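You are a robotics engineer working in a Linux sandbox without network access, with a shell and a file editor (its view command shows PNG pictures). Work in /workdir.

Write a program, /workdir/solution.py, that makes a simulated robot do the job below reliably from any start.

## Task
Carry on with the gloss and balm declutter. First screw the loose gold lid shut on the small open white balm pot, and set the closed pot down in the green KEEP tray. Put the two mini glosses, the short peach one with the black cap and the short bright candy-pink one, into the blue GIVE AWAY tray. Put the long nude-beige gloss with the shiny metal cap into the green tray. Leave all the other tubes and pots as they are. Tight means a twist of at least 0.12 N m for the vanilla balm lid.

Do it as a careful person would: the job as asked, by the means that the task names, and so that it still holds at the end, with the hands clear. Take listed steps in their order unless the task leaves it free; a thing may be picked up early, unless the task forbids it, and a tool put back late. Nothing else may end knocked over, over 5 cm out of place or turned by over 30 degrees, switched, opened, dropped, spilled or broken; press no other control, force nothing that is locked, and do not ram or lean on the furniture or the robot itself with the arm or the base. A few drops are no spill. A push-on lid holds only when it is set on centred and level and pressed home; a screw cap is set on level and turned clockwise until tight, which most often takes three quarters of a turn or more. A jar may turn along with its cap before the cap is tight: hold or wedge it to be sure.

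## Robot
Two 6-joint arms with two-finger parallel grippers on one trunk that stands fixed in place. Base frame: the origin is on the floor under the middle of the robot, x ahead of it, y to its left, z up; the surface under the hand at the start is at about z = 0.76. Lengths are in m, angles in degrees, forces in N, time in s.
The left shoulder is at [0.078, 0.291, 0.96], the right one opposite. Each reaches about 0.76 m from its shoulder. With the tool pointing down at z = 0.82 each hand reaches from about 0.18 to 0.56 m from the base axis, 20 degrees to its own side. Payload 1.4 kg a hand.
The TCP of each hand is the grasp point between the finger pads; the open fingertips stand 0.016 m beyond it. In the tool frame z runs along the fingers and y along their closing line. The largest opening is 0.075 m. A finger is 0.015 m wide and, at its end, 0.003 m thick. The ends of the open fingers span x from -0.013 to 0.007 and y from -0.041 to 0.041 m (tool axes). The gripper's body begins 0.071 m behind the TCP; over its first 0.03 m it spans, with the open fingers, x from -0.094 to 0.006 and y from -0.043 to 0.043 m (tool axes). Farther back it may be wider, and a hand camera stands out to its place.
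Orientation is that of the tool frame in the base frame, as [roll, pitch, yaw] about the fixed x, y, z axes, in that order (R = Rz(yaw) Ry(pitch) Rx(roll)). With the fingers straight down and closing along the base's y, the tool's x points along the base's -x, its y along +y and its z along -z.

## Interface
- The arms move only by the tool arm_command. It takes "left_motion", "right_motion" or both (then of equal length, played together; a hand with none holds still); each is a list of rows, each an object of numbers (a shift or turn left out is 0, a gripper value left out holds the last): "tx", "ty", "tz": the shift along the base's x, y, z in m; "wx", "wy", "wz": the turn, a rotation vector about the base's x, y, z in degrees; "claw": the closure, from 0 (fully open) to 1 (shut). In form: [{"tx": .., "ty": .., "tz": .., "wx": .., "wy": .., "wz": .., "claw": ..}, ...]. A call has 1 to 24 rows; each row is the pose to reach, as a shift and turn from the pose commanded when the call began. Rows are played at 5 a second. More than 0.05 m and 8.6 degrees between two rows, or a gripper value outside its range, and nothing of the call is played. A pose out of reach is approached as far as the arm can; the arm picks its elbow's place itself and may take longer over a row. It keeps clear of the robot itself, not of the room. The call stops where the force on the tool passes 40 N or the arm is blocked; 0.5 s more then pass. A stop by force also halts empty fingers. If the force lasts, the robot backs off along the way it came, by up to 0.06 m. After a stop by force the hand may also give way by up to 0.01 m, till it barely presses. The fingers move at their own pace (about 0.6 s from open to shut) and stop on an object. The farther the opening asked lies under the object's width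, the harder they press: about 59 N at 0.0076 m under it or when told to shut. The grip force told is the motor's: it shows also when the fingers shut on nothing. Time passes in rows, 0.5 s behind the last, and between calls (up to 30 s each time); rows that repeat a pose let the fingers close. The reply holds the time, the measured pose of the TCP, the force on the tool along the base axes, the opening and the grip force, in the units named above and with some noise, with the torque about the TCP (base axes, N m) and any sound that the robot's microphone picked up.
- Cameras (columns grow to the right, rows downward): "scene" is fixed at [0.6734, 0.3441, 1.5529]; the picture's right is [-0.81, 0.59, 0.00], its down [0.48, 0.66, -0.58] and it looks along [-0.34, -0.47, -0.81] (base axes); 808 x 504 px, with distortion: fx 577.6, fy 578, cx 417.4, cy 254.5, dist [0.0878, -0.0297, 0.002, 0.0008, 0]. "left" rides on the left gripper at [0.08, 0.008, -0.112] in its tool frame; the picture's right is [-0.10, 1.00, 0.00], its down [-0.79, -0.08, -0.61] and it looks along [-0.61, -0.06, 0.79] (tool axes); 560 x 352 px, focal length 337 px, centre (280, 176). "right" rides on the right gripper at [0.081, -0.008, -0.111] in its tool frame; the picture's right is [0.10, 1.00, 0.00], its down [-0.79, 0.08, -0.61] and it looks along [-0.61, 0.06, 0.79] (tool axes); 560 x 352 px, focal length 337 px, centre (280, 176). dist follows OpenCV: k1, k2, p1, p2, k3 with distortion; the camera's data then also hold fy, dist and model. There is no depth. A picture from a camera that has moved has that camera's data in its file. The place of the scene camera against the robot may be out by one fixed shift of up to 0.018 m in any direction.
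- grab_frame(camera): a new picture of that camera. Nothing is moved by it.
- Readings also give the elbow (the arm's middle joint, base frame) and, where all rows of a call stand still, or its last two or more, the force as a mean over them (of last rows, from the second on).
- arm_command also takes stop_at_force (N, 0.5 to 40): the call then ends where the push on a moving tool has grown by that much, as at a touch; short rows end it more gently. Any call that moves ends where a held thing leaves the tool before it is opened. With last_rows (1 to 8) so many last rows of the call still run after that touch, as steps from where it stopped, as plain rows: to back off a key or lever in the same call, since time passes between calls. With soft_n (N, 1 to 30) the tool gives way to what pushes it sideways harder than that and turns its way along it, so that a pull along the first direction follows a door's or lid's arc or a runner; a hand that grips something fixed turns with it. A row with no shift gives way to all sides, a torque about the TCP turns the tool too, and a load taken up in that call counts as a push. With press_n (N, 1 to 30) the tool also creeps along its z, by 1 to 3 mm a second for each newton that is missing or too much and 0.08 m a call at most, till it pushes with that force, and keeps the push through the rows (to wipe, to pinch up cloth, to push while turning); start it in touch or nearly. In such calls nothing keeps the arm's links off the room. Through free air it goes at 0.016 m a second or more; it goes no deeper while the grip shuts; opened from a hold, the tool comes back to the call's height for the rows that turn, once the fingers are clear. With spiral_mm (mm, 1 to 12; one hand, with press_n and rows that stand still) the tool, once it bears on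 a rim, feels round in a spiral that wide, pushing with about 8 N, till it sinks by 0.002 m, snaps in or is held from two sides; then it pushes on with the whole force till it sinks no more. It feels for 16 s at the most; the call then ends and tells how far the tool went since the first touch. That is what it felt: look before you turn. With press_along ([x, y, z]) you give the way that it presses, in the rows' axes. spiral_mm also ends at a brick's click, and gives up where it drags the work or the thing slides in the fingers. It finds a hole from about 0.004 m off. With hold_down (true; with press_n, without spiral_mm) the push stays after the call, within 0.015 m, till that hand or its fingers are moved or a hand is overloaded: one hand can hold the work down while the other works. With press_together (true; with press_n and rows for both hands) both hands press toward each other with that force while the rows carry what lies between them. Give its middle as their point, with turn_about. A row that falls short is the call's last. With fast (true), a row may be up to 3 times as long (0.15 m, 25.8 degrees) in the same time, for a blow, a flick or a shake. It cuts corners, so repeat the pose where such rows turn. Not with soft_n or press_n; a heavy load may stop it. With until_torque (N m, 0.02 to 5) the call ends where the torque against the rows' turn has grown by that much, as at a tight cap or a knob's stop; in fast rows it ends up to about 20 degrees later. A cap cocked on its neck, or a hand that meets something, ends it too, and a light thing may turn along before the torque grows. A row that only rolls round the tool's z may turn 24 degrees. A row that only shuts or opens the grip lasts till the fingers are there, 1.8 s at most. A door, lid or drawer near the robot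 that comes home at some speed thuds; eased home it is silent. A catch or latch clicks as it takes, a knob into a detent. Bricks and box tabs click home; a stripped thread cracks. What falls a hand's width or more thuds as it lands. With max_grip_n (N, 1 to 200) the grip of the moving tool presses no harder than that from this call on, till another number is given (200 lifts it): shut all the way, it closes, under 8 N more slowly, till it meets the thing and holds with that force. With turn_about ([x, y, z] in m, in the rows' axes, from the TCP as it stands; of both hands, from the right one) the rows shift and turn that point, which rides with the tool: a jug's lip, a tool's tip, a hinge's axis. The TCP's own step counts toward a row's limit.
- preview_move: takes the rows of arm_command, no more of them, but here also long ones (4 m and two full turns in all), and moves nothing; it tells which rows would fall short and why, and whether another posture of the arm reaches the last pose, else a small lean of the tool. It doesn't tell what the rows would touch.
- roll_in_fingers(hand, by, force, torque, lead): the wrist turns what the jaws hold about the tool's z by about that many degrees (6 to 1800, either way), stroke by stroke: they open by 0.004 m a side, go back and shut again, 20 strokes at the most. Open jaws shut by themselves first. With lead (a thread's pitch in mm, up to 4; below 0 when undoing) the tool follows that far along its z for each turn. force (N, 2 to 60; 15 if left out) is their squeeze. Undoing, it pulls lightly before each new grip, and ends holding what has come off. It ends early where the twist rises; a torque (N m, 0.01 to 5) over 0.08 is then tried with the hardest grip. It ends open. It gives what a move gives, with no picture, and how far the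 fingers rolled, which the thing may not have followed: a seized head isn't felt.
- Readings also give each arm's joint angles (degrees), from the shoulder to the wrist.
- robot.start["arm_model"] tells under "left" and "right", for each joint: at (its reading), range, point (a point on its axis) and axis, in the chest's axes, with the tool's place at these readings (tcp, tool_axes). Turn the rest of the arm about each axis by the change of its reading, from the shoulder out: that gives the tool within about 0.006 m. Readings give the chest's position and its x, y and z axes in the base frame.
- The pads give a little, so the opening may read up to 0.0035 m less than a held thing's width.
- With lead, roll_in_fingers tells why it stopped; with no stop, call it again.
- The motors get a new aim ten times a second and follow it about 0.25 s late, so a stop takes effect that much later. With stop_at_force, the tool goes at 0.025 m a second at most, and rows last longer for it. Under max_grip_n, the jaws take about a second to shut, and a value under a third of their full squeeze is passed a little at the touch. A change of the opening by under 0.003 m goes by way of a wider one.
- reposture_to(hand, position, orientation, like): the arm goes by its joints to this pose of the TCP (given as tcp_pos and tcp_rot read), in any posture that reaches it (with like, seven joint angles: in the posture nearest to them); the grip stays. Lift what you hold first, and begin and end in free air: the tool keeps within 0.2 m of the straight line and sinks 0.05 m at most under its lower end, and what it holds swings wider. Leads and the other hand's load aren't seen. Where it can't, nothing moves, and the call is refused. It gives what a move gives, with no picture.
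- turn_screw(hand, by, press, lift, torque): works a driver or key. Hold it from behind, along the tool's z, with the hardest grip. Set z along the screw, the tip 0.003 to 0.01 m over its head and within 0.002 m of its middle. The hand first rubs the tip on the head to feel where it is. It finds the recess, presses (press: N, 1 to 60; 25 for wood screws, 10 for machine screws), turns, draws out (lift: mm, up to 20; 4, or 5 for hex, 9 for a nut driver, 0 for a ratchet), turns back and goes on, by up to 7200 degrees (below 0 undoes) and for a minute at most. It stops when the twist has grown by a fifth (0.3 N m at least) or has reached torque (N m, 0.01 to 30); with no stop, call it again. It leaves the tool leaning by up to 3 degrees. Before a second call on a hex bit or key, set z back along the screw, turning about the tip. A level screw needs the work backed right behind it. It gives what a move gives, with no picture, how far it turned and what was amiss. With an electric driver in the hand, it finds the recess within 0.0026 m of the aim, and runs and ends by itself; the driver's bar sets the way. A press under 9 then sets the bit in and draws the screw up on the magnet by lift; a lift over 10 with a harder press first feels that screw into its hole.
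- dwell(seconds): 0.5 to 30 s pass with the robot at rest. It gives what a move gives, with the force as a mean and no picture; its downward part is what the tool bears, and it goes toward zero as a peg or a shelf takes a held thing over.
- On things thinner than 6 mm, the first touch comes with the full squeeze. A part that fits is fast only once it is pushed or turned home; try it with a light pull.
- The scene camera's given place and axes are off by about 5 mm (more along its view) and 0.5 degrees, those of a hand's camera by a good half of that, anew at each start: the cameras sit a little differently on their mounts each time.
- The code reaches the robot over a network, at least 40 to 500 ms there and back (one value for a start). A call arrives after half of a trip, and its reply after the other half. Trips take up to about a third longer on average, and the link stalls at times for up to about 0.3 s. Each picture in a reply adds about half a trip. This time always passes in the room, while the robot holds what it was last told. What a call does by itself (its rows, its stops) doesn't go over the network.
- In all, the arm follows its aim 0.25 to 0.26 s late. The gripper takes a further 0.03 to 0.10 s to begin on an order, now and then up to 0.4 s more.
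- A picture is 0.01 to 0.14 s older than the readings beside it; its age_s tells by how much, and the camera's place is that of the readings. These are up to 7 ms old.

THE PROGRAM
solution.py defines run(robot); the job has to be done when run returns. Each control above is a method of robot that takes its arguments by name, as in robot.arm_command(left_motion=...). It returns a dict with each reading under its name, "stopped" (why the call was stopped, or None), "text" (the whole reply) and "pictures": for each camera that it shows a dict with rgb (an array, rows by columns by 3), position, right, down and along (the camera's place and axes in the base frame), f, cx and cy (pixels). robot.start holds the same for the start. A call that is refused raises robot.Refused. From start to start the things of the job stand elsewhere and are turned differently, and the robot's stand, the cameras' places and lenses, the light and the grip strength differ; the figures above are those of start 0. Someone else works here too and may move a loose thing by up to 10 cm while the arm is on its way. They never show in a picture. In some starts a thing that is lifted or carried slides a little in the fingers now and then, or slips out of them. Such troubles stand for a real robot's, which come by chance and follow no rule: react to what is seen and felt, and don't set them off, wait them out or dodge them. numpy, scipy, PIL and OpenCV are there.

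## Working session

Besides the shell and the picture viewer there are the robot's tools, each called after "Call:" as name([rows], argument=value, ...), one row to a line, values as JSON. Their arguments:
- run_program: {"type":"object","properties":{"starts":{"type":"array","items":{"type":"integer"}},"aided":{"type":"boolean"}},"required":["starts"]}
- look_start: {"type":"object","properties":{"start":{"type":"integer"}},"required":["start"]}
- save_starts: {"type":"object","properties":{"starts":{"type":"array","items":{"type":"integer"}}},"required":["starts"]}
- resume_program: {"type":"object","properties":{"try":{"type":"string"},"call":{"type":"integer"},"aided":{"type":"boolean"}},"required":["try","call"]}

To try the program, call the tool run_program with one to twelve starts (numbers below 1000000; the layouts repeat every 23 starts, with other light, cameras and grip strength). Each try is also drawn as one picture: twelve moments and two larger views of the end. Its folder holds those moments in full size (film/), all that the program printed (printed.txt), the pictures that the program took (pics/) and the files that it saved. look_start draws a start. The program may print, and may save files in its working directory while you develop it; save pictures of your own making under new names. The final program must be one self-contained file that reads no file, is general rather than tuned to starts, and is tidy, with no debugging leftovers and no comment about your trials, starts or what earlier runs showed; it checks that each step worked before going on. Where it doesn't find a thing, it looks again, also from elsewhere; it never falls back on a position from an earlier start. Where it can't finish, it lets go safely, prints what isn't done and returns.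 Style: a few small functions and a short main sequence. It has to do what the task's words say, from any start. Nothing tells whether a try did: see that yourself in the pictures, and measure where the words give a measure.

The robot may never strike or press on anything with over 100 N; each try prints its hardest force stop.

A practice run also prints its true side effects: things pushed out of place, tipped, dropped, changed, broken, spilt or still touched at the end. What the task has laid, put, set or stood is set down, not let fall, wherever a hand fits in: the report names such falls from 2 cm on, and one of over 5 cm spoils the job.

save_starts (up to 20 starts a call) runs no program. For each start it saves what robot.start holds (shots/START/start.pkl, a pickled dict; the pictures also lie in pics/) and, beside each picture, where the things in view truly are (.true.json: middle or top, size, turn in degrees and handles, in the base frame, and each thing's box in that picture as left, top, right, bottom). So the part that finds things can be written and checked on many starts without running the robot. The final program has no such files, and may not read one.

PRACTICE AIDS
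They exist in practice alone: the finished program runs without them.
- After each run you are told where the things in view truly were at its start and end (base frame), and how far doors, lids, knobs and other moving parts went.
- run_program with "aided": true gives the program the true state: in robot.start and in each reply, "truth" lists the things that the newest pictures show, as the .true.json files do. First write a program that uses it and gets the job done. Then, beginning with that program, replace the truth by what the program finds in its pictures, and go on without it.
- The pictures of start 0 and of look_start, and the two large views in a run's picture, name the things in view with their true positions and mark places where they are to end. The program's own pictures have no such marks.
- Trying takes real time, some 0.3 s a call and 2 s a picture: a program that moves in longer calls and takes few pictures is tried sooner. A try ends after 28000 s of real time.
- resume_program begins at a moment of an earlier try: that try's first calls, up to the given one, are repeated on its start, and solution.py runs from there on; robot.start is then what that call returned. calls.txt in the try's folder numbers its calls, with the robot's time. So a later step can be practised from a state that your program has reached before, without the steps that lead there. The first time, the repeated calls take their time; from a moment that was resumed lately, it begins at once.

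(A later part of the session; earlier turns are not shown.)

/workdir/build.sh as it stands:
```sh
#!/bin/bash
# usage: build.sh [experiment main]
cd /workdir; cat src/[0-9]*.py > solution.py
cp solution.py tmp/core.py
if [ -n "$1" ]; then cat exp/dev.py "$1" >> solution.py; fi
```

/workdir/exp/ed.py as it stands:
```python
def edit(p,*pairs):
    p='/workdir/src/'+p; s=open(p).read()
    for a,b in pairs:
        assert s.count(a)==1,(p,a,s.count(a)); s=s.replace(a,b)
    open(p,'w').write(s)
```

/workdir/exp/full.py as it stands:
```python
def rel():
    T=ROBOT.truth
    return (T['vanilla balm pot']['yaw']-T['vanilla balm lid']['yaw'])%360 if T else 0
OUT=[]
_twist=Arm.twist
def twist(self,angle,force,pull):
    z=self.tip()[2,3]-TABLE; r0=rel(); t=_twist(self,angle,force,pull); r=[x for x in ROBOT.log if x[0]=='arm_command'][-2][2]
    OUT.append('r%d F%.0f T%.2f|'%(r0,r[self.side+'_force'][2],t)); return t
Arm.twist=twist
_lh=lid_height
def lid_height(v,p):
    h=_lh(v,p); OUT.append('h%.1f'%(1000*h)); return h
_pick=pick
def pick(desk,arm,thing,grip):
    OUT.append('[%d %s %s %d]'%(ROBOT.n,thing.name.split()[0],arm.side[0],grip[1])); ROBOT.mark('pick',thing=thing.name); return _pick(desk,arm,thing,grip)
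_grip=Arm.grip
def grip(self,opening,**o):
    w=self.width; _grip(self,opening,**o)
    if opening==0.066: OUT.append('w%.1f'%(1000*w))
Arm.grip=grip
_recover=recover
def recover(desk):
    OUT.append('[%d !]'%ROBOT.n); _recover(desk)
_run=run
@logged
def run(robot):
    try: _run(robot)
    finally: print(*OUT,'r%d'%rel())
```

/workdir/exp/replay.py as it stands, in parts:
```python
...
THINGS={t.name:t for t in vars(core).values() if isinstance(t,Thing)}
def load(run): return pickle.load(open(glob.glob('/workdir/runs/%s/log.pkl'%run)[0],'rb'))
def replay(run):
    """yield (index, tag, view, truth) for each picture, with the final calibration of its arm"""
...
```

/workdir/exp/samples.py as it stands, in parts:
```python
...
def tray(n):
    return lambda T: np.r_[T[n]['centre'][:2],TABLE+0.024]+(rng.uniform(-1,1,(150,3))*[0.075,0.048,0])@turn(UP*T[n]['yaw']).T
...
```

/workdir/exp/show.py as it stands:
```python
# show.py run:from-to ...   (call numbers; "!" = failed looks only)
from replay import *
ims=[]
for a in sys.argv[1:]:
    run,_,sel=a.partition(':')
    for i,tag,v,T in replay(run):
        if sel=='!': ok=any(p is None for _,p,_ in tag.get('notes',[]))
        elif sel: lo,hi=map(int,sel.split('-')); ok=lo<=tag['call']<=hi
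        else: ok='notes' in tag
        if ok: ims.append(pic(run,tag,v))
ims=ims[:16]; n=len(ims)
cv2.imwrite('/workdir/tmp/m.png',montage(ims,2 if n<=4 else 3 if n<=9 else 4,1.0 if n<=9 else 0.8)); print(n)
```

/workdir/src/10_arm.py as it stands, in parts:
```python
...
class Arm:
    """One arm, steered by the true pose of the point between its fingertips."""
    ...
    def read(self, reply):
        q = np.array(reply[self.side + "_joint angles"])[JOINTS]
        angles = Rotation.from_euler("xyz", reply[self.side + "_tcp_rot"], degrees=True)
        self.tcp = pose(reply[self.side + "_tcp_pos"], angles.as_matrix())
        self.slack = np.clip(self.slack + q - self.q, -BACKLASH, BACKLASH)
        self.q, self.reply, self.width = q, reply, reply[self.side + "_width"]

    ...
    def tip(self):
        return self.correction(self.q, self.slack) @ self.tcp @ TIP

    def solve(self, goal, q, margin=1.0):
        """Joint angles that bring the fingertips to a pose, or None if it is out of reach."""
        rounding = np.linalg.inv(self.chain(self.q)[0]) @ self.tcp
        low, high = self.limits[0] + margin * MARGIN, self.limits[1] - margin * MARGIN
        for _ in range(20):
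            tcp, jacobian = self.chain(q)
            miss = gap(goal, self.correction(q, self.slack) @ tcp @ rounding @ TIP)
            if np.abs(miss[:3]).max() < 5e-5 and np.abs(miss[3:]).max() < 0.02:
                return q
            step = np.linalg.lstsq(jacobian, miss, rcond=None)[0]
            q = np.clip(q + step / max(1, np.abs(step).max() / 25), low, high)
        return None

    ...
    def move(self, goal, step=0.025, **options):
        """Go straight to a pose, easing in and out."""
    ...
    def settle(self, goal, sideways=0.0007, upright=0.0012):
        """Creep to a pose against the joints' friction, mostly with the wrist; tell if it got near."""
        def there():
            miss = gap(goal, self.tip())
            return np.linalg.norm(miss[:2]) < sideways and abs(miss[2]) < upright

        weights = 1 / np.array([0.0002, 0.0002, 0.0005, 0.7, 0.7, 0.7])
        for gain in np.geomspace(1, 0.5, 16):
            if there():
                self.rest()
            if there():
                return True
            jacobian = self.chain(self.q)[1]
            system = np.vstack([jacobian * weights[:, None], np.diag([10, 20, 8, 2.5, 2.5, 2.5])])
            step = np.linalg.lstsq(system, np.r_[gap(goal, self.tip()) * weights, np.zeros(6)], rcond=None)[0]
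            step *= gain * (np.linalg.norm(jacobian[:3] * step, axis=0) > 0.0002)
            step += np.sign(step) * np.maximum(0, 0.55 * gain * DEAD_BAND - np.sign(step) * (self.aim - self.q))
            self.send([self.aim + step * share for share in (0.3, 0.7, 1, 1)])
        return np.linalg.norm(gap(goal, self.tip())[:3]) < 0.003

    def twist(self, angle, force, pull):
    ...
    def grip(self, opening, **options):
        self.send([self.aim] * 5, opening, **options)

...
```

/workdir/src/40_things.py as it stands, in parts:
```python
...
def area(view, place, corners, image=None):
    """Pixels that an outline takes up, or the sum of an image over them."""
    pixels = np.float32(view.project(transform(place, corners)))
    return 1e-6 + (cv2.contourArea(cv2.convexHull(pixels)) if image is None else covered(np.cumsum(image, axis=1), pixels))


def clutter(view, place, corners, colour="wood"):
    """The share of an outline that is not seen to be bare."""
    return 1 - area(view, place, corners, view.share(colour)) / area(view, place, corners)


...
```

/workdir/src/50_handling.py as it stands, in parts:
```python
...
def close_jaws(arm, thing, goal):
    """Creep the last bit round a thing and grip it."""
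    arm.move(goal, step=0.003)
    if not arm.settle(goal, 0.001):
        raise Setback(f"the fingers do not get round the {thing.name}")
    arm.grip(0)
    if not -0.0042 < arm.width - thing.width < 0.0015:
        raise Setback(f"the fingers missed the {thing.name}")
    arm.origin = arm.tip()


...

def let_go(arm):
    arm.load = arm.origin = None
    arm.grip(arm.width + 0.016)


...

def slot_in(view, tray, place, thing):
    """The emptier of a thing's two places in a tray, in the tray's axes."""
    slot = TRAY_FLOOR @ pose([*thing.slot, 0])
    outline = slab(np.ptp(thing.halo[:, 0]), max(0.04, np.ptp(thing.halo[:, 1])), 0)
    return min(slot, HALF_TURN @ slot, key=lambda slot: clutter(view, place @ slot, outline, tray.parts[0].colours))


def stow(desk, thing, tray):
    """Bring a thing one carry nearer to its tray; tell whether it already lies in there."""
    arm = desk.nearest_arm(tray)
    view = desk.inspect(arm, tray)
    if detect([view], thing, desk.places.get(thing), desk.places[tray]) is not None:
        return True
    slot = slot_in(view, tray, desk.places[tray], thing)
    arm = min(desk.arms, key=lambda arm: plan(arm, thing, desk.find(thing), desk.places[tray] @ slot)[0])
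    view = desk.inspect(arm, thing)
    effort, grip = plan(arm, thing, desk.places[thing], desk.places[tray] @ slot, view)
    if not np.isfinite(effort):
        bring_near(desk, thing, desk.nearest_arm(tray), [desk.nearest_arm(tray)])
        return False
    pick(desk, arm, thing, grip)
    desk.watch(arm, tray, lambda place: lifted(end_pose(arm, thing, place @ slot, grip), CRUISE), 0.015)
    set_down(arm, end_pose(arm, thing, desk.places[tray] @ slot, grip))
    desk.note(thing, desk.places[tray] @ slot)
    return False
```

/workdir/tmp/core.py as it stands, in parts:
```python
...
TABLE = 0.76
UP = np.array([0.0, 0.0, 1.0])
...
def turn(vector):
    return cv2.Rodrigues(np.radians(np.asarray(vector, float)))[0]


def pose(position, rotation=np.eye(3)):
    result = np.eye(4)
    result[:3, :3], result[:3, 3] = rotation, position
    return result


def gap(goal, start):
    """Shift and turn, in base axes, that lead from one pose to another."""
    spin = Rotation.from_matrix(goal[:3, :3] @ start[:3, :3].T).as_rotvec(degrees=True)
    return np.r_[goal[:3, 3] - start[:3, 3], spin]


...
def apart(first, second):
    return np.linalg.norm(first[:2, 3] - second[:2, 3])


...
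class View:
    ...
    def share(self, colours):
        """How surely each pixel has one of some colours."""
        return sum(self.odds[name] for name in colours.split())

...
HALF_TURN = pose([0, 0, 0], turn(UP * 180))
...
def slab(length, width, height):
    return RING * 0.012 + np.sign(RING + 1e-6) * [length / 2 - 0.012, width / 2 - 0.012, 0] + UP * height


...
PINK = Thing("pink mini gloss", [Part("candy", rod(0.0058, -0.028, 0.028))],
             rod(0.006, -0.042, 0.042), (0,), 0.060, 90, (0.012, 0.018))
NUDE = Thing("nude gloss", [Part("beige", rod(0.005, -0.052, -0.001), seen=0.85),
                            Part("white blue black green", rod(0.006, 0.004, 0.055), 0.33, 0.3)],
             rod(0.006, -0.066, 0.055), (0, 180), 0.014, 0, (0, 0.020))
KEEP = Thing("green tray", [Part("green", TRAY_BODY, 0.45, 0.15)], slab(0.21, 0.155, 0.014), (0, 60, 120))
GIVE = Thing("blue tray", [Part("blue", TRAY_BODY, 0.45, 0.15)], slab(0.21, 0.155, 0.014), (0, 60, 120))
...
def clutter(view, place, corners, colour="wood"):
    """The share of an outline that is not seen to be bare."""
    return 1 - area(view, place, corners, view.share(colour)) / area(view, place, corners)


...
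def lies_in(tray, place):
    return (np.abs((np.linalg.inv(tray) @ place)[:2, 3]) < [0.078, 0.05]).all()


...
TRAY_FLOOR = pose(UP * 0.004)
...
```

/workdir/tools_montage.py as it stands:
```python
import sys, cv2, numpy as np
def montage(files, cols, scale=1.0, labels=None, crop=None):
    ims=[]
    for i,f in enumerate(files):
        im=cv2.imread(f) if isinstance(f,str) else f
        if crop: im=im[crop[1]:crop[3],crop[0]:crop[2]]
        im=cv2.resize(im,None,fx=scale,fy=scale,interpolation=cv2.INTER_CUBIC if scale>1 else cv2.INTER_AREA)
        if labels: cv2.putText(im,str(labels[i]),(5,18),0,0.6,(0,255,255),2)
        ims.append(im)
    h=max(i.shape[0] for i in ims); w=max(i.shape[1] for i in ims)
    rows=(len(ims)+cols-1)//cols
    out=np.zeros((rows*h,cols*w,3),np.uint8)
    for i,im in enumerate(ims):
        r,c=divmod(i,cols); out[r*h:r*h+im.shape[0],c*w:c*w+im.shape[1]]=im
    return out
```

```bash
cd /workdir/exp; python trace.py 039_start15 316 342 keep,pot | cut -c1-260; python trace.py 039_start27 712 724 keep,pot | cut -c1-260; python show.py 039_start15:320-347 039_start27:705-730
```

```text
316 r arm_c 4 [325.3, 97.0, 2.3, 116.2, 0.0, -0.0] el53 w56.8 [1.7, 3.3, -0.1] 
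317 r dwell 0 [324.3, 95.9, 2.2, 116.2, -0.2, 0.2] el53 w56.8 [-1.8, -2.4, -0.1] 
318 r dwell 0 [324.3, 95.9, 2.2, 116.2, -0.2, 0.2] el53 w56.8 [-1.1, -3.1, 0.9] 
319 r arm_c 4 [326.5, 98.2, 4.0, 116.2, 0.1, -0.2] el52 w56.8 [-0.7, 0.3, 0.8] 
320 r arm_c 4 [323.7, 96.0, 1.8, 116.1, -0.1, 0.4] el53 w56.8 [-0.6, -1.0, 0.3] 
321 r arm_c 4 [324.2, 96.5, 1.5, 116.2, 0.0, 0.2] el53 w57.0 [1.3, 2.0, 0.5] 
322 r arm_c 4 [324.7, 97.7, 1.0, 116.2, 0.3, -0.1] el53 w56.7 [-2.0, -4.3, -0.6] 
323 r arm_c 4 [325.5, 98.3, 3.9, 116.0, 0.4, -0.3] el53 w56.7 [-1.1, -2.6, -0.9] 
324 r arm_c 4 [323.6, 94.6, 1.8, 116.0, -0.0, 0.4] el53 w56.7 [-2.6, -3.1, 0.9] 
325 r arm_c 4 [325.8, 97.7, 2.7, 116.1, 0.2, -0.3] el53 w56.7 [2.3, 3.7, -0.5] 
326 r dwell 0 [325.8, 97.7, 2.7, 116.1, 0.2, -0.3] el53 w56.7 [2.1, 4.5, 0.0] 
327 r arm_c 5 [325.7, 97.1, 1.3, 116.0, 0.2, -0.3] el53 w37.5 [0.8, 2.3, -0.5] 
328 r arm_c 8 [324.8, 96.7, 43.1, 116.3, 0.0, -0.0] el48 w37.5 [0.2, 0.3, -2.1] 
329 r arm_c 14 [375.9, -130.0, 43.5, 73.7, -0.2, 0.1] el96 w37.5 [4.1, 3.1, -0.2] 
330 r dwell 0 [375.8, -130.0, 43.4, 73.6, -0.2, 0.1] el96 w37.5 [3.3, 2.8, -0.5] 
331 PIC right [('pot', [0.376, -0.126, 0.81], -179.0, 1), ('keep tray', [0.361, -0.159, 0.774], -139.0, 0)]
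     note green tray [360.6, -164.5, 0.0]
332 r arm_c 6 [374.5, -130.1, 13.7, 73.6, -0.2, 0.3] el98 w37.5 [-0.8, -0.7, 1.4] 
333 r arm_c 4 [375.8, -128.7, 13.6, 73.2, 0.1, 0.1] el98 w37.5 [-0.1, -0.7, -0.4] 
334 r dwell 0 [375.9, -128.7, 13.7, 73.2, 0.1, 0.1] el98 w37.5 [0.9, -0.3, -1.3] 
335 r arm_c 6 [375.4, -129.5, 6.4, 73.6, -0.0, -0.1] el99 w37.5 [-1.4, -1.2, 2.2] 
336 r arm_c 5 [378.2, -128.9, 6.8, 73.9, 0.3, -0.6] el99 w53.3 [-1.5, -1.0, 2.2] 
337 r arm_c 7 [378.4, -129.3, 43.7, 74.1, 0.3, -0.6] el96 w53.3 [3.1, 0.9, -2.2] 
     note closed pot [376.8, -128.1, 4.0]
338 r arm_c 9 [338.0, -199.3, 129.2, 59.2, -0.3, 0.3] el103 w74.4 [2.2, 1.3, -1.8] 
339 r dwell 0 [338.0, -199.3, 129.2, 59.2, -0.3, 0.3] el103 w74.4 [1.4, 1.5, -0.3] 
340 PIC right [('pot', [0.373, -0.123, 0.772], -178.0, 0), ('keep tray', [0.358, -0.157, 0.774], -137.0, 0)]
     note green tray [356.9, -163.5, 0.0]
     note blue tray [457.7, 139.9, 0.0]
341 r arm_c 16 [239.6, -400.2, 191.5, 0.6, 0.3, -0.2] el113 w74.4 [-1.0, 0.1, -2.7] 
342 l arm_c 17 [419.1, 134.3, 130.7, 13.1, 0.2, 0.1] el70 w75.1 [-5.0, 3.2, -0.6] 
712 l dwell 0 [306.8, -100.3, 44.8, -133.4, 0.1, -0.5] el59 w37.7 [-1.8, 5.8, -0.5]  stops so far: 1, the hardest at 43 N
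713 PIC left [('pot', [0.291, -0.094, 0.811], 40.0, 1), ('keep tray', [0.293, -0.134, 0.774], -153.0, 0)]
     note green tray [310.2, -139.9, 0.0]
714 l arm_c 6 [329.1, -109.7, 44.0, -146.8, -0.0, -0.5] el54 w37.7 [-4.2, 7.2, -0.2]  stops so far: 1, the hardest at 43 N
715 l dwell 0 [329.2, -109.7, 44.1, -146.7, -0.0, -0.4] el54 w37.7 [-3.3, 5.1, -0.2]  stops so far: 1, the hardest at 43 N
716 PIC left [('pot', [0.313, -0.103, 0.811], 27.0, 0), ('keep tray', [0.293, -0.134, 0.774], -153.0, 0)]
     note green tray [310.0, -141.1, 0.0]
717 l arm_c 6 [332.2, -109.6, 14.4, -146.8, -0.1, -0.4] el56 w37.7 [-2.5, 1.7, 1.1]  stops so far: 1, the hardest at 43 N
718 l dwell 0 [332.3, -109.8, 14.5, -146.8, -0.0, -0.4] el56 w37.7 [-1.3, 0.1, 2.0]  stops so far: 1, the hardest at 43 N
719 l arm_c 6 [331.6, -108.6, 6.3, -146.4, -0.0, -0.6] el57 w37.7 [0.4, -3.8, 2.5]  stops so far: 1, the hardest at 43 N
720 l arm_c 5 [332.0, -108.2, 6.4, -146.1, -0.3, -0.5] el57 w53.3 [0.9, -3.4, 2.8]  stops so far: 1, the hardest at 43 N
721 l arm_c 7 [332.1, -108.4, 42.2, -146.3, -0.3, -0.9] el52 w53.4 [1.0, -3.0, -2.2]  stops so far: 1, the hardest at 43 N
     note closed pot [334.1, -109.4, 4.0]
722 l arm_c 19 [285.6, 146.7, 116.8, -73.3, -0.7, -0.6] el111 w53.4 [-0.3, -1.2, -0.7]  stops so far: 1, the hardest at 43 N
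723 l arm_c 19 [240.4, 399.9, 189.7, -0.0, -0.5, 0.1] el113 w53.4 [-0.5, -1.7, -1.3]  stops so far: 1, the hardest at 43 N
724 r arm_c 16 [271.4, -140.4, 126.9, -2.8, -0.3, -0.0] el112 w75.3 [-4.0, -3.3, -1.2]  stops so far: 1, the hardest at 43 N
7
```

View /workdir/tmp/m.png

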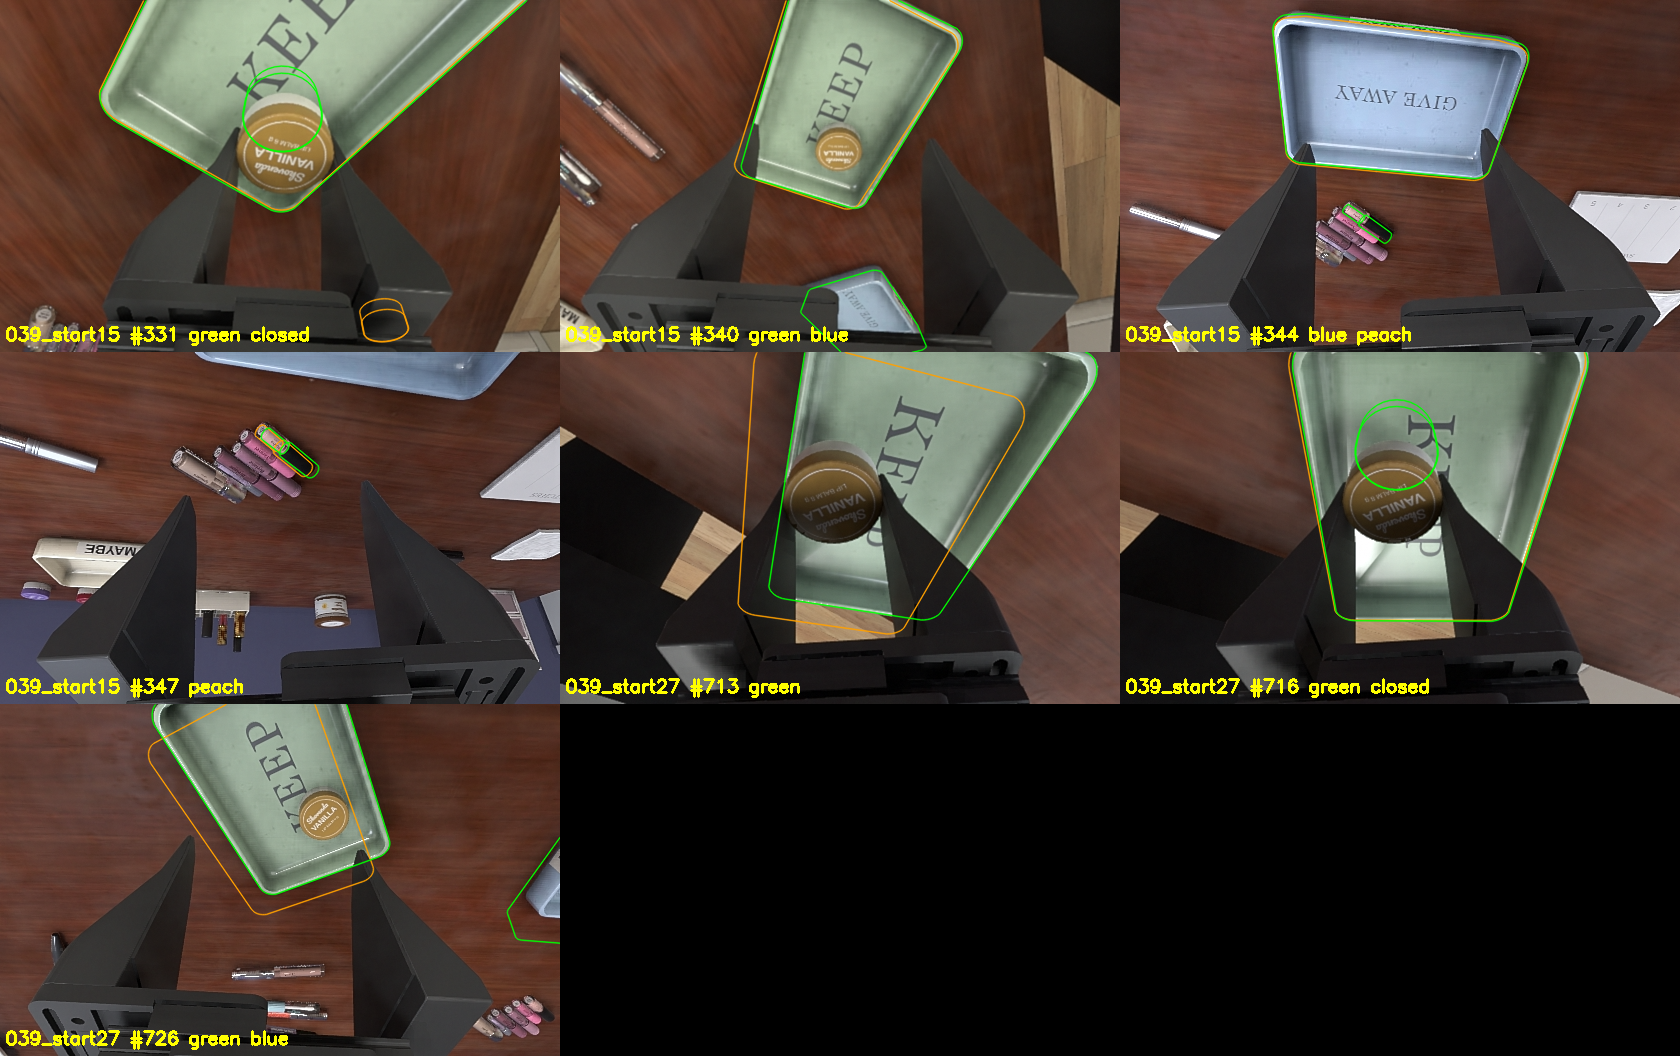

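```bash
cd /workdir/exp; python trace.py 039_start29 276 300 peach,give | cut -c1-230; python show.py 039_start29:266-297
```

```text
276 l arm_c 4 [609.7, 219.8, 4.7, -38.3, 27.8, -0.4] el61 w75.0 [-0.3, 0.3, 0.4] 
277 l dwell 0 [609.6, 219.6, 4.6, -38.3, 27.8, -0.4] el61 w75.0 [-1.1, -0.2, 1.1] 
278 l arm_c 5 [607.9, 219.5, 3.9, -38.2, 27.4, -0.6] el61 w60.4 [-2.2, 0.4, 0.8] 
279 l arm_c 8 [607.1, 219.1, 40.8, -38.2, 27.0, -0.9] el57 w60.4 [-0.2, 0.3, -1.2] 
280 l arm_c 17 [490.9, 267.8, 41.8, 26.0, 12.8, -0.4] el87 w60.4 [1.9, -0.9, -1.1] 
281 l arm_c 17 [378.4, 322.4, 45.0, 90.7, -0.0, -0.1] el117 w60.4 [3.2, 0.8, -1.0] 
282 l dwell 0 [378.3, 322.4, 45.0, 90.7, -0.0, -0.1] el117 w60.4 [3.0, 0.0, -0.2] 
283 PIC left [('peach mini', [0.383, 0.326, 0.807], 90.0, 91), ('give away tray', [0.381, 0.347, 0.774], 1.0, 0)]
     note blue tray [389.5, 342.2, 0.0]
284 l arm_c 6 [376.5, 322.0, 14.5, 91.0, -0.1, 0.2] el119 w60.4 [-0.3, -0.8, 1.8] 
285 l dwell 0 [376.2, 322.0, 14.3, 91.1, -0.1, 0.2] el119 w60.4 [-0.6, 0.4, 1.7] 
286 l arm_c 6 [374.7, 321.9, 9.4, 90.8, -0.1, 0.4] el120 w60.4 [-2.4, 1.1, 6.6] 
287 l arm_c 5 [376.5, 322.4, 6.0, 90.8, 0.0, 0.2] el120 w75.1 [0.0, -0.2, 2.3] 
288 l arm_c 7 [376.7, 322.9, 44.5, 90.8, 0.1, 0.1] el117 w75.1 [-0.7, 0.7, -2.9] 
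     note peach mini gloss [377.8, 324.0, 4.0]
289 l arm_c 21 [350.3, 337.8, 128.4, 7.7, -0.1, -0.0] el103 w75.1 [-2.7, -0.3, -3.2] 
290 l dwell 0 [350.3, 337.7, 128.6, 7.7, -0.1, -0.0] el103 w75.1 [-0.5, 0.5, -1.0] 
291 PIC left [('peach mini', [0.385, 0.34, 0.771], -107.0, 90), ('give away tray', [0.381, 0.347, 0.774], 1.0, 0)]
     note blue tray [389.7, 345.7, 0.0]
292 l arm_c 6 [351.5, 339.3, 133.7, 7.2, 0.6, 0.0] el102 w75.1 [-2.0, -0.7, -1.0] 
293 l dwell 0 [351.6, 339.4, 133.8, 7.2, 0.6, 0.0] el102 w75.1 [0.9, -0.6, -1.6] 
294 PIC left [('peach mini', [0.385, 0.34, 0.771], -107.0, 90), ('give away tray', [0.381, 0.347, 0.774], 1.0, 0)]
     note blue tray [389.9, 344.7, 0.0]
     note pink mini gloss [620.9, 209.1, 0.0]
295 l arm_c 14 [548.9, 224.8, 113.9, -8.9, 15.8, -0.1] el56 w75.1 [-7.5, 1.5, -1.0] 
296 l dwell 0 [548.8, 224.5, 113.9, -8.9, 15.8, -0.1] el56 w75.1 [-4.1, 0.6, -0.6] 
297 PIC left [('peach mini', [0.385, 0.34, 0.771], -107.0, 90), ('give away tray', [0.381, 0.347, 0.774], 1.0, 0)]
     note pink mini gloss [622.9, 212.0, 0.0]
298 l arm_c 10 [622.6, 208.7, 45.5, -41.2, 32.1, 0.2] el59 w75.1 [-7.0, 0.2, 0.0] 
299 l dwell 0 [622.9, 209.0, 44.6, -41.5, 32.2, 0.2] el58 w75.1 [-5.7, -0.7, 0.1] 
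300 l dwell 0 [622.9, 209.0, 44.7, -41.5, 32.2, 0.2] el58 w75.1 [-6.7, 0.3, 0.1] 
7
```

View /workdir/tmp/m.png

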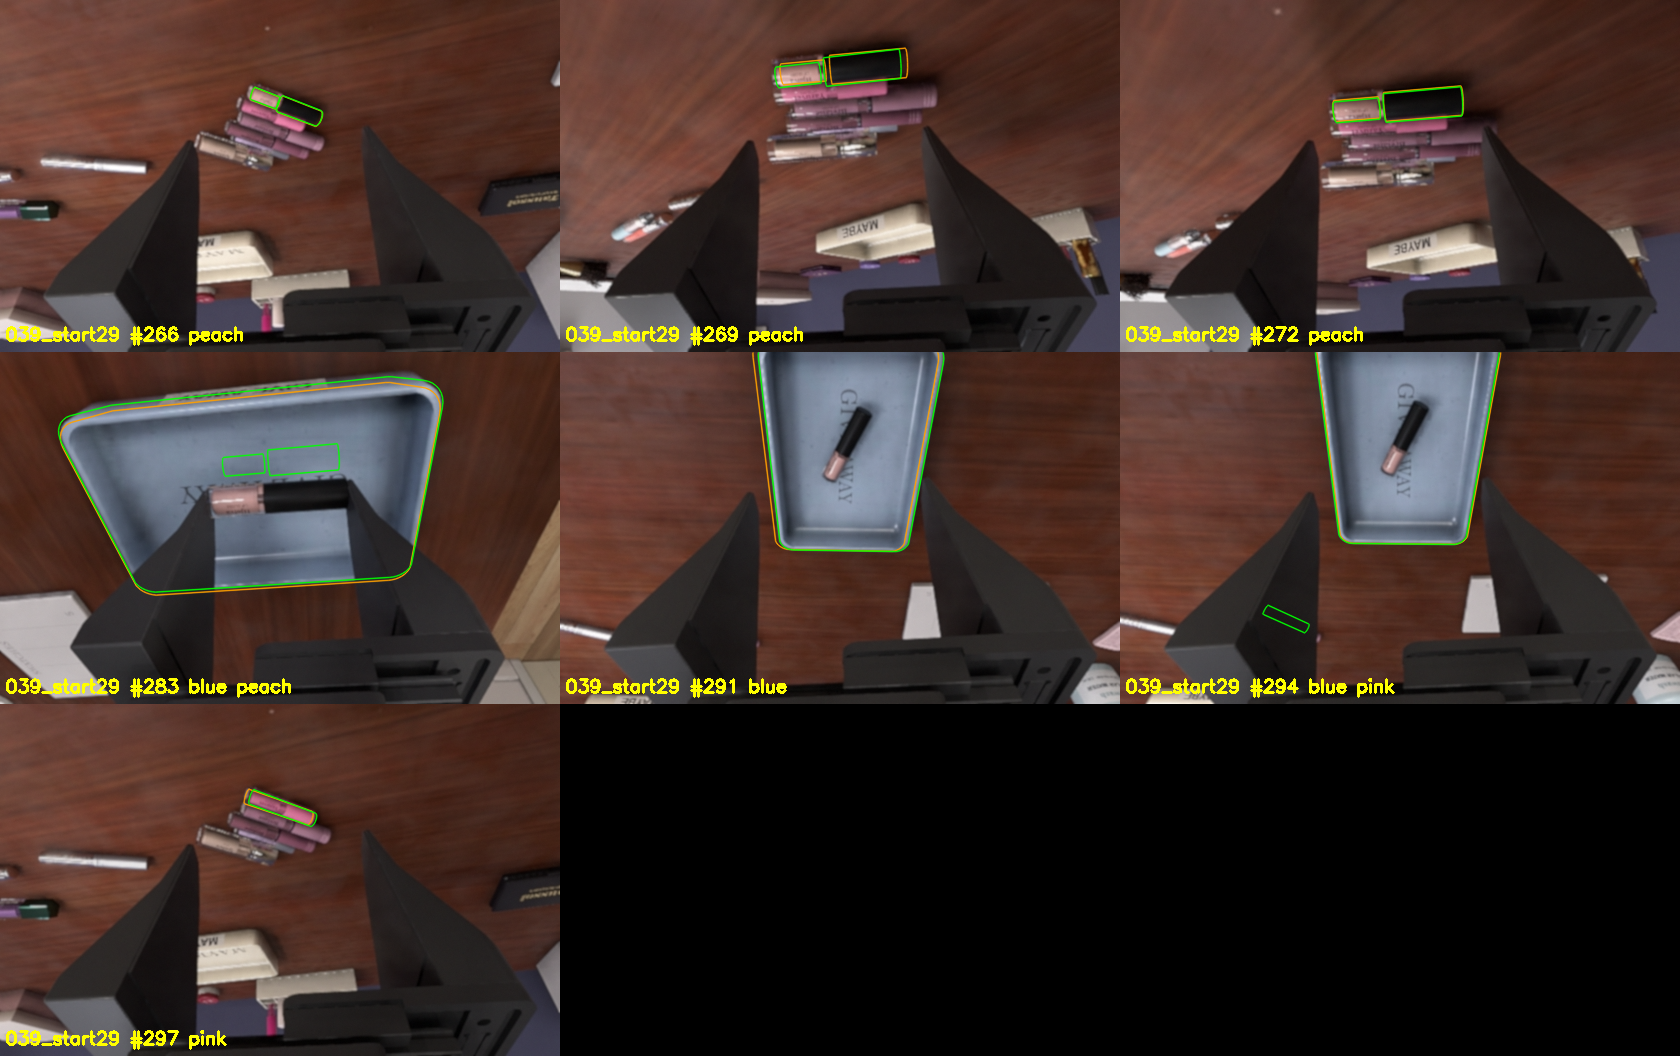

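```bash
cd /workdir/exp; cat > carry.py <<'EOF'
# height of the carried thing's bottom over the tray floor at release, and force then
from replay import *
NAME={'closed pot':('vanilla balm pot',0.008),'open pot':('vanilla balm pot',0.008),'peach mini gloss':('peach mini lip gloss',0.007),'pink mini gloss':('pink mini lip gloss',0.0062),'nude gloss':('nude lip gloss',0.007),'lid':('vanilla balm lid',0.0045)}
for run in sys.argv[1:]:
    log=load(run)
    class R: start=log[0][2]
    arms={s:Arm(R,s) for s in ('left','right')}
    for n,kw,r in log:
        if n=='mark:calib': arms[kw['side']].error=kw['error']
    th=None; a=None; o=run[4:]; seen=None; held=False
    for n,kw,r in log:
        if n=='mark:pick': th=kw['thing']; seen=None; held=False
        if n=='arm_command':
            a=arms['left' if 'left_motion' in kw else 'right']; claw=kw[a.side+'_motion'][-1].get('claw')
            if th and claw==1: held=True
            elif th and held and claw is not None:
                if seen is not None: o+=' %s z%.1f F%.0f t%d'%(th[:4],1000*(a.tip()[2,3]+seen-TABLE-NAME[th][1]-0.004*(th!='lid')),a.reply[a.side+'_force'][2],tilt)
                th=None
        if n in('arm_command','dwell','reposture_to') and a: a.read(r)
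        if n=='grab_frame' and th and held:
            for t in r.get('truth',[]):
                if t['name']==NAME[th][0] and 'centre' in t: seen=t['centre'][2]-a.tip()[2,3]; tilt=t['tilt']
    print(o)
EOF
python carry.py 037_start1{2,3,4} 038_start{20,22,23,26} 039_start{15,19,27,29,31,33}
```

```text
start12 lid z19.5 F2 t0 clos z0.5 F4 t1 peac z-0.2 F3 t91 pink z0.1 F4 t89 nude z-0.6 F2 t90
start13 lid z18.9 F0 t0 clos z0.3 F3 t0 peac z0.5 F5 t91 pink z0.6 F5 t89 nude z-0.3 F3 t90
start14 lid z17.2 F1 t0 clos z0.4 F3 t0 peac z-0.1 F2 t90 pink z-0.2 F4 t89 nude z-0.4 F5 t90
start20 lid z20.5 F2 t0 clos z0.3 F4 t0 peac z-0.7 F3 t90 pink z-0.6 F4 t90 nude z-0.5 F4 t90
start22 lid z18.8 F-1 t0 clos z1.1 F2 t0 peac z-0.5 F5 t90 pink z0.3 F3 t89 nude z0.1 F1 t90
start23 lid z20.2 F0 t1 clos z0.9 F2 t0 peac z0.5 F2 t91 pink z0.7 F3 t89 nude z0.3 F2 t90
start26 lid z18.8 F-1 t1 clos z0.3 F4 t0 peac z0.2 F4 t91 pink z-0.2 F5 t88 nude z-0.3 F5 t90
start15 lid z22.2 F1 t0 clos z1.1 F2 t1 peac z-0.6 F3 t90 pink z-0.0 F3 t88 nude z-0.5 F5 t90
start19 lid z19.5 F0 t1 clos z0.3 F3 t1 peac z-0.0 F3 t91 pink z-0.6 F3 t90 nude z-0.1 F4 t90
start27 lid z19.7 F1 t0 clos z1.2 F2 t0 peac z0.4 F5 t90 pink z11.9 F22 t89 nude z0.3 F5 t90
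start29 lid z18.2 F0 t0 clos z0.5 F2 t0 peac z0.4 F7 t91 pink z1.4 F6 t87 nude z-0.8 F4 t89
start31 lid z18.5 F-1 t0 clos z0.1 F4 t0 peac z0.2 F5 t90 pink z-0.4 F7 t90 nude z0.2 F1 t90
start33 lid z19.6 F-1 t0 clos z0.4 F2 t0 peac z-0.1 F3 t90 pink z-0.6 F2 t90 nude z-0.2 F2 t90
```

```bash
cd /workdir/exp; python trace.py 039_start27 790 826 pink,give,peach | cut -c1-250 | sed 's/stops so far.*//'; python show.py 039_start27:760-822
```

```text
790 l arm_c 4 [631.4, 210.5, 3.5, -41.7, 31.9, 0.1] el56 w75.0 [4.0, 0.8, 3.6]  
791 l arm_c 4 [632.0, 210.6, 3.2, -41.8, 32.0, 0.0] el56 w75.1 [-3.1, -0.3, 2.5]  
792 l dwell 0 [632.0, 210.6, 3.2, -41.8, 32.0, 0.0] el56 w75.1 [-2.7, 1.9, 2.7]  
793 l arm_c 5 [632.0, 209.1, 3.6, -41.9, 32.2, -0.1] el56 w57.7 [-1.3, 1.1, 2.0]  
794 l arm_c 8 [628.6, 206.6, 39.0, -42.0, 31.5, -1.0] el52 w57.7 [0.2, 0.4, -2.0]  
795 l arm_c 18 [362.6, 186.6, 43.9, -93.5, 0.4, -0.2] el113 w57.7 [3.5, -0.5, -1.9]  
796 l dwell 0 [362.6, 186.6, 43.9, -93.4, 0.3, -0.2] el113 w57.7 [3.5, -1.3, -1.0]  
797 PIC left [('peach mini', [0.327, 0.192, 0.771], -96.0, 90), ('give away tray', [0.33, 0.171, 0.774], -4.0, 0), ('pink mini', [0.336, 0.189, 0.806], -91.0, 89)]
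     note blue tray [348.8, 166.3, 0.0]
798 l arm_c 6 [361.2, 185.2, 22.3, -92.8, -0.3, 0.2] el115 w57.7 [-1.4, 0.4, 6.9]  
799 l arm_c 4 [361.1, 185.0, 21.9, -92.7, -0.2, 0.2] el115 w57.7 [1.4, -1.2, 10.2]  
800 l arm_c 4 [361.3, 185.3, 21.9, -92.8, -0.2, 0.2] el115 w57.7 [-0.2, -1.8, 12.0]  
801 l arm_c 4 [361.3, 185.6, 21.9, -92.8, -0.3, 0.5] el115 w57.7 [0.1, -2.8, 14.0]  
802 l arm_c 4 [361.3, 185.7, 21.9, -92.8, -0.3, 0.5] el115 w57.7 [1.2, -2.5, 15.1]  
803 l arm_c 4 [361.4, 185.9, 22.2, -92.8, -0.1, 1.1] el116 w57.7 [1.1, -1.9, 17.2]  
804 l arm_c 4 [361.4, 186.0, 22.3, -92.9, 0.0, 1.4] el116 w57.7 [0.8, -3.7, 20.0]  
805 l arm_c 4 [361.5, 186.0, 22.4, -92.9, 0.1, 1.6] el116 w57.7 [-1.1, -2.8, 20.0]  
806 l arm_c 4 [361.5, 186.1, 22.3, -92.9, 0.1, 1.6] el116 w57.7 [-0.1, -2.4, 22.7]  
807 l arm_c 4 [361.6, 186.1, 22.3, -92.9, 0.8, 1.5] el117 w57.7 [-1.6, -2.3, 24.6]  
808 l arm_c 4 [361.4, 186.1, 22.2, -92.9, 0.9, 1.8] el117 w57.7 [-1.3, -2.9, 26.5]  
809 l arm_c 4 [361.5, 186.2, 22.2, -92.9, 1.0, 1.8] el117 w57.7 [-1.9, -2.5, 27.5]  
810 l arm_c 4 [361.4, 186.2, 21.6, -92.9, 1.1, 2.1] el118 w57.3 [-1.3, -2.2, 27.4]  
811 l arm_c 4 [360.7, 186.6, 21.2, -92.8, 1.1, 2.0] el118 w57.3 [-1.0, -2.9, 29.4]  
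812 l arm_c 4 [361.1, 186.4, 21.0, -92.8, 1.4, 2.2] el118 w57.3 [-2.6, -3.1, 29.3]  
813 l arm_c 4 [361.0, 186.8, 20.2, -92.9, 1.6, 2.1] el118 w57.3 [-3.1, -2.4, 29.8]  
814 l arm_c 4 [360.9, 186.7, 19.6, -92.9, 1.5, 2.0] el118 w57.3 [-2.5, -2.9, 31.0]  
815 l arm_c 7 [363.0, 180.6, 20.1, -92.0, -0.2, 1.4] el115 w57.3 [-9.7, -1.1, 22.3]  
816 l arm_c 5 [363.9, 180.0, 20.8, -91.7, -0.2, 1.6] el115 w73.6 [0.5, -0.4, 0.8]  
817 l arm_c 6 [384.4, 172.4, 22.7, -92.6, 2.1, 4.5] el113 w73.6 [1.2, -1.4, -2.0]  
     note pink mini gloss [361.7, 183.7, 4.0]
818 l arm_c 6 [383.6, 172.4, 43.9, -92.6, 1.9, 4.3] el111 w73.6 [-0.3, 0.6, -2.3]  
819 l arm_c 10 [329.0, 201.4, 131.2, -60.3, 0.0, -0.1] el107 w73.6 [0.2, -1.1, -1.8]  
820 l dwell 0 [329.1, 201.4, 131.2, -60.3, 0.0, -0.1] el107 w73.6 [0.5, -1.2, -1.6]  
821 PIC left [('peach mini', [0.328, 0.195, 0.771], -95.0, 90), ('give away tray', [0.331, 0.171, 0.774], -4.0, 0), ('pink mini', [0.332, 0.125, 0.77], 86.0, 90)]
     note blue tray [348.4, 168.3, 0.0]
822 l arm_c 16 [239.5, 399.1, 191.1, 0.4, 0.0, -0.1] el113 w73.6 [1.1, 0.0, -1.4]  
823 r arm_c 17 [246.3, -136.3, 127.8, 1.1, -0.2, -0.1] el116 w75.3 [-2.3, -3.0, -1.3]  
824 r dwell 0 [246.3, -136.3, 127.9, 1.1, -0.2, -0.1] el116 w75.3 [-2.0, -2.7, -0.5]  
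825 PIC right [('peach mini', [0.328, 0.195, 0.771], -95.0, 90), ('give away tray', [0.331, 0.171, 0.774], -4.0, 0), ('pink mini', [0.332, 0.125, 0.77], 86.0, 90)]
     note green tray [284.4, -133.9, 0.0]
     note nude gloss [525.5, -131.0, 0.0]
826 r arm_c 16 [469.2, -114.5, 120.3, -14.8, 7.9, -0.1] el60 w75.3 [-6.6, -2.5, -1.4]  
7
```

View /workdir/tmp/m.png

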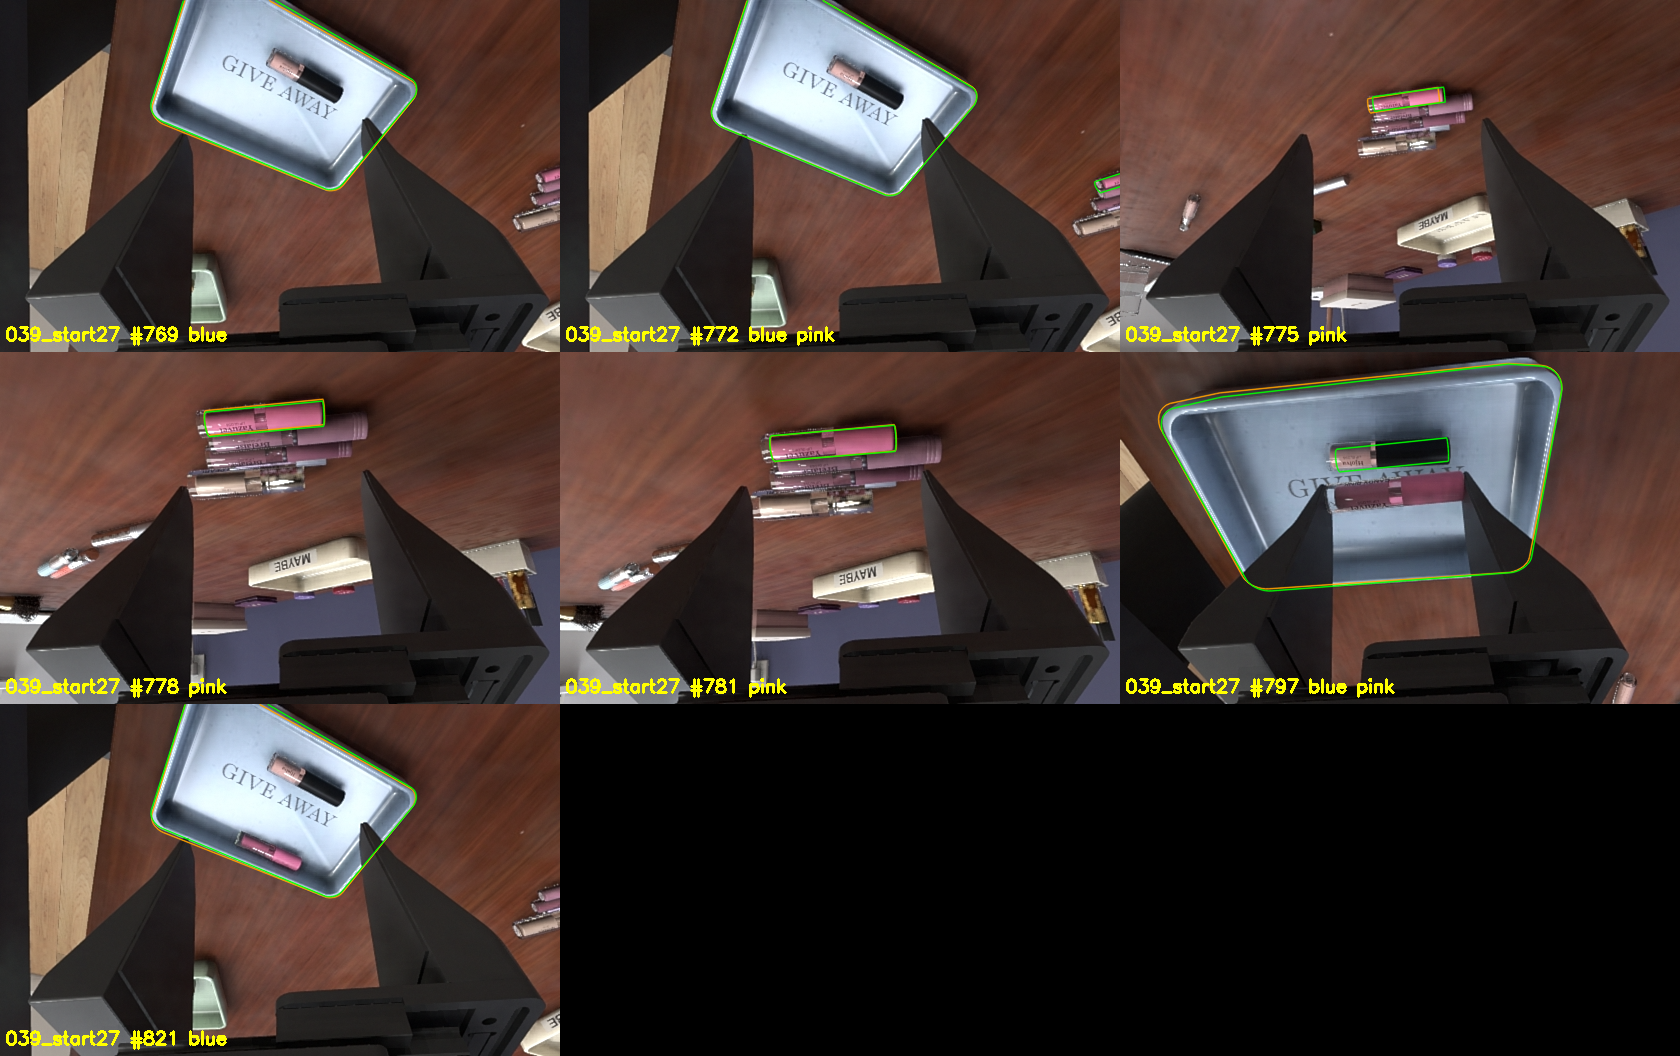

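```bash
cd /workdir/exp; cat > slots.py <<'EOF'
from replay import *
import os
F="beige pearl candy mauve gold cream black"
for run in sorted(d for d in os.listdir('/workdir/runs') if d.startswith(tuple(sys.argv[1:]))):
    if not os.path.exists('/workdir/runs/%s/log.pkl'%run): continue
    o=run; log=load(run)
    hard=[(i,round(kw_r[1][k.replace('motion','force')][2])) for i,kw_r in enumerate([(kw,r) for n,kw,r in log if not n.startswith(('mark','start'))],1) for k in kw_r[0] if k.endswith('motion') and len(kw_r[0][k])==4 and kw_r[1][k.replace('motion','force')][2]>7]
    del log; last={}
    for i,tag,v,T in replay(run):
        notes=tag.get('notes',[])
        if notes and notes[0][1] is not None and 'tray' in notes[0][0] and v.arm and v.load is None and 'load' in tag:
            name,p,b=notes[0]; t=T['keep tray' if 'green' in name else 'give away tray']; tp=pose(t['centre'],turn(UP*t['yaw']))
            first,second,th,tr=('vanilla balm pot','nude lip gloss',NUDE,KEEP) if 'green' in name else ('peach mini lip gloss','pink mini lip gloss',PINK,GIVE)
            if lies_in(tp,pose(T[first]['centre'])) and not lies_in(tp,pose(T[second]['centre'])):
                slot=TRAY_FLOOR@pose([*th.slot,0]); outline=slab(np.ptp(th.halo[:,0]),max(0.04,np.ptp(th.halo[:,1])),0)
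                S=sorted((slot,HALF_TURN@slot),key=lambda s:apart(p@s,pose(np.array(T[first]['centre'])-t['centre']+p[:3,3])))
                last[name]=' %s old %.2f/%.2f new %.2f/%.2f'%(name[:4],*[clutter(v,p@s,outline,tr.parts[0].colours) for s in S],*[1-clutter(v,p@s,outline,F) for s in S])
        for c in('odds','tones'): v.__dict__.pop(c,None)
    print(o,*last.values(),hard[:6])
EOF
python slots.py 028 037 038 039
```

```text
028_start1  gree old 0.28/0.10 new 0.24/0.07  blue old 0.21/0.01 new 0.16/0.00 []
028_start5  gree old 0.31/0.12 new 0.24/0.07  blue old 0.25/0.04 new 0.20/0.00 []
037_start12  gree old 0.34/0.09 new 0.26/0.05  blue old 0.09/0.01 new 0.07/0.00 []
037_start13  gree old 0.22/0.12 new 0.17/0.06  blue old 0.22/0.01 new 0.17/0.00 []
037_start14  gree old 0.27/0.11 new 0.20/0.04  blue old 0.24/0.01 new 0.20/0.00 []
038_start15  blue old 0.23/0.01 new 0.17/0.00 []
038_start19  blue old 0.23/0.01 new 0.18/0.00 []
038_start20  gree old 0.26/0.08 new 0.23/0.05  blue old 0.22/0.01 new 0.16/0.00 []
038_start22  gree old 0.27/0.05 new 0.22/0.01  blue old 0.25/0.01 new 0.20/0.00 []
038_start23  gree old 0.25/0.07 new 0.21/0.03  blue old 0.22/0.01 new 0.17/0.00 []
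038_start26  gree old 0.24/0.07 new 0.19/0.02  blue old 0.18/0.00 new 0.12/0.00 []
039_start15  gree old 0.26/0.04 new 0.20/0.01  blue old 0.21/0.01 new 0.15/0.00 []
039_start19  gree old 0.26/0.12 new 0.21/0.08  blue old 0.23/0.01 new 0.18/0.00 []
039_start27  gree old 0.23/0.06 new 0.18/0.02  blue old 0.21/0.40 new 0.10/0.00 [(799, 10), (800, 12), (801, 14), (802, 15), (803, 17), (804, 20)]
039_start29  gree old 0.25/0.14 new 0.22/0.11  blue old 0.12/0.09 new 0.08/0.08 []
039_start31  gree old 0.25/0.10 new 0.21/0.06  blue old 0.22/0.03 new 0.15/0.00 []
039_start33  gree old 0.31/0.11 new 0.26/0.05  blue old 0.23/0.01 new 0.19/0.00 []
```

```bash
cd /workdir/exp; python - <<'EOF'
from ed import edit
edit('10_arm.py',('''            if there():
                return True
            jacobian''','''            if there() or self.bears():
                break
            jacobian'''),
('''    def solve(self, goal''','''    def bears(self):
        """Whether the hand presses on something below it."""
        return self.reply[self.side + "_force"][2] > 9

    def solve(self, goal'''),
('''        return np.linalg.norm(gap(goal, self.tip())[:3]) < 0.003
''','''        return np.linalg.norm(gap(goal, self.tip())[:3]) < 0.003
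'''))
edit('50_handling.py',('''def let_go(arm):
    arm.load = arm.origin = None
    arm.grip(arm.width + 0.016)
''','''def let_go(arm, spare=0.016):
    arm.load = arm.origin = None
    arm.grip(arm.width + spare)
'''),('''    arm.move(goal, step=0.003)
    let_go(arm)
''','''    if not arm.bears():
        arm.move(goal, step=0.003)
    let_go(arm, 0.012)
'''),('''def slot_in(view, tray, place, thing):''','''def slot_in(view, tray, thing):'''),
('''    return min(slot, HALF_TURN @ slot, key=lambda slot: clutter(view, place @ slot, outline, tray.parts[0].colours))
''','''    contents = view.share("beige pearl candy mauve gold cream black")
    return min(slot, HALF_TURN @ slot, key=lambda slot: area(view, tray @ slot, outline, contents))
'''),("slot_in(view, tray, desk.places[tray], thing)","slot_in(view, desk.places[tray], thing)"))
edit('40_things.py',('''def clutter(view, place, corners, colour="wood"):
    """The share of an outline that is not seen to be bare."""
    return 1 - area(view, place, corners, view.share(colour)) / area(view, place, corners)''','''def clutter(view, place, corners):
    """The share of an outline that is not seen to be bare table."""
    return 1 - area(view, place, corners, view.share("wood")) / area(view, place, corners)'''))
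EOF
cd ..; ./build.sh exp/full.py
```

```text
(no output)
```

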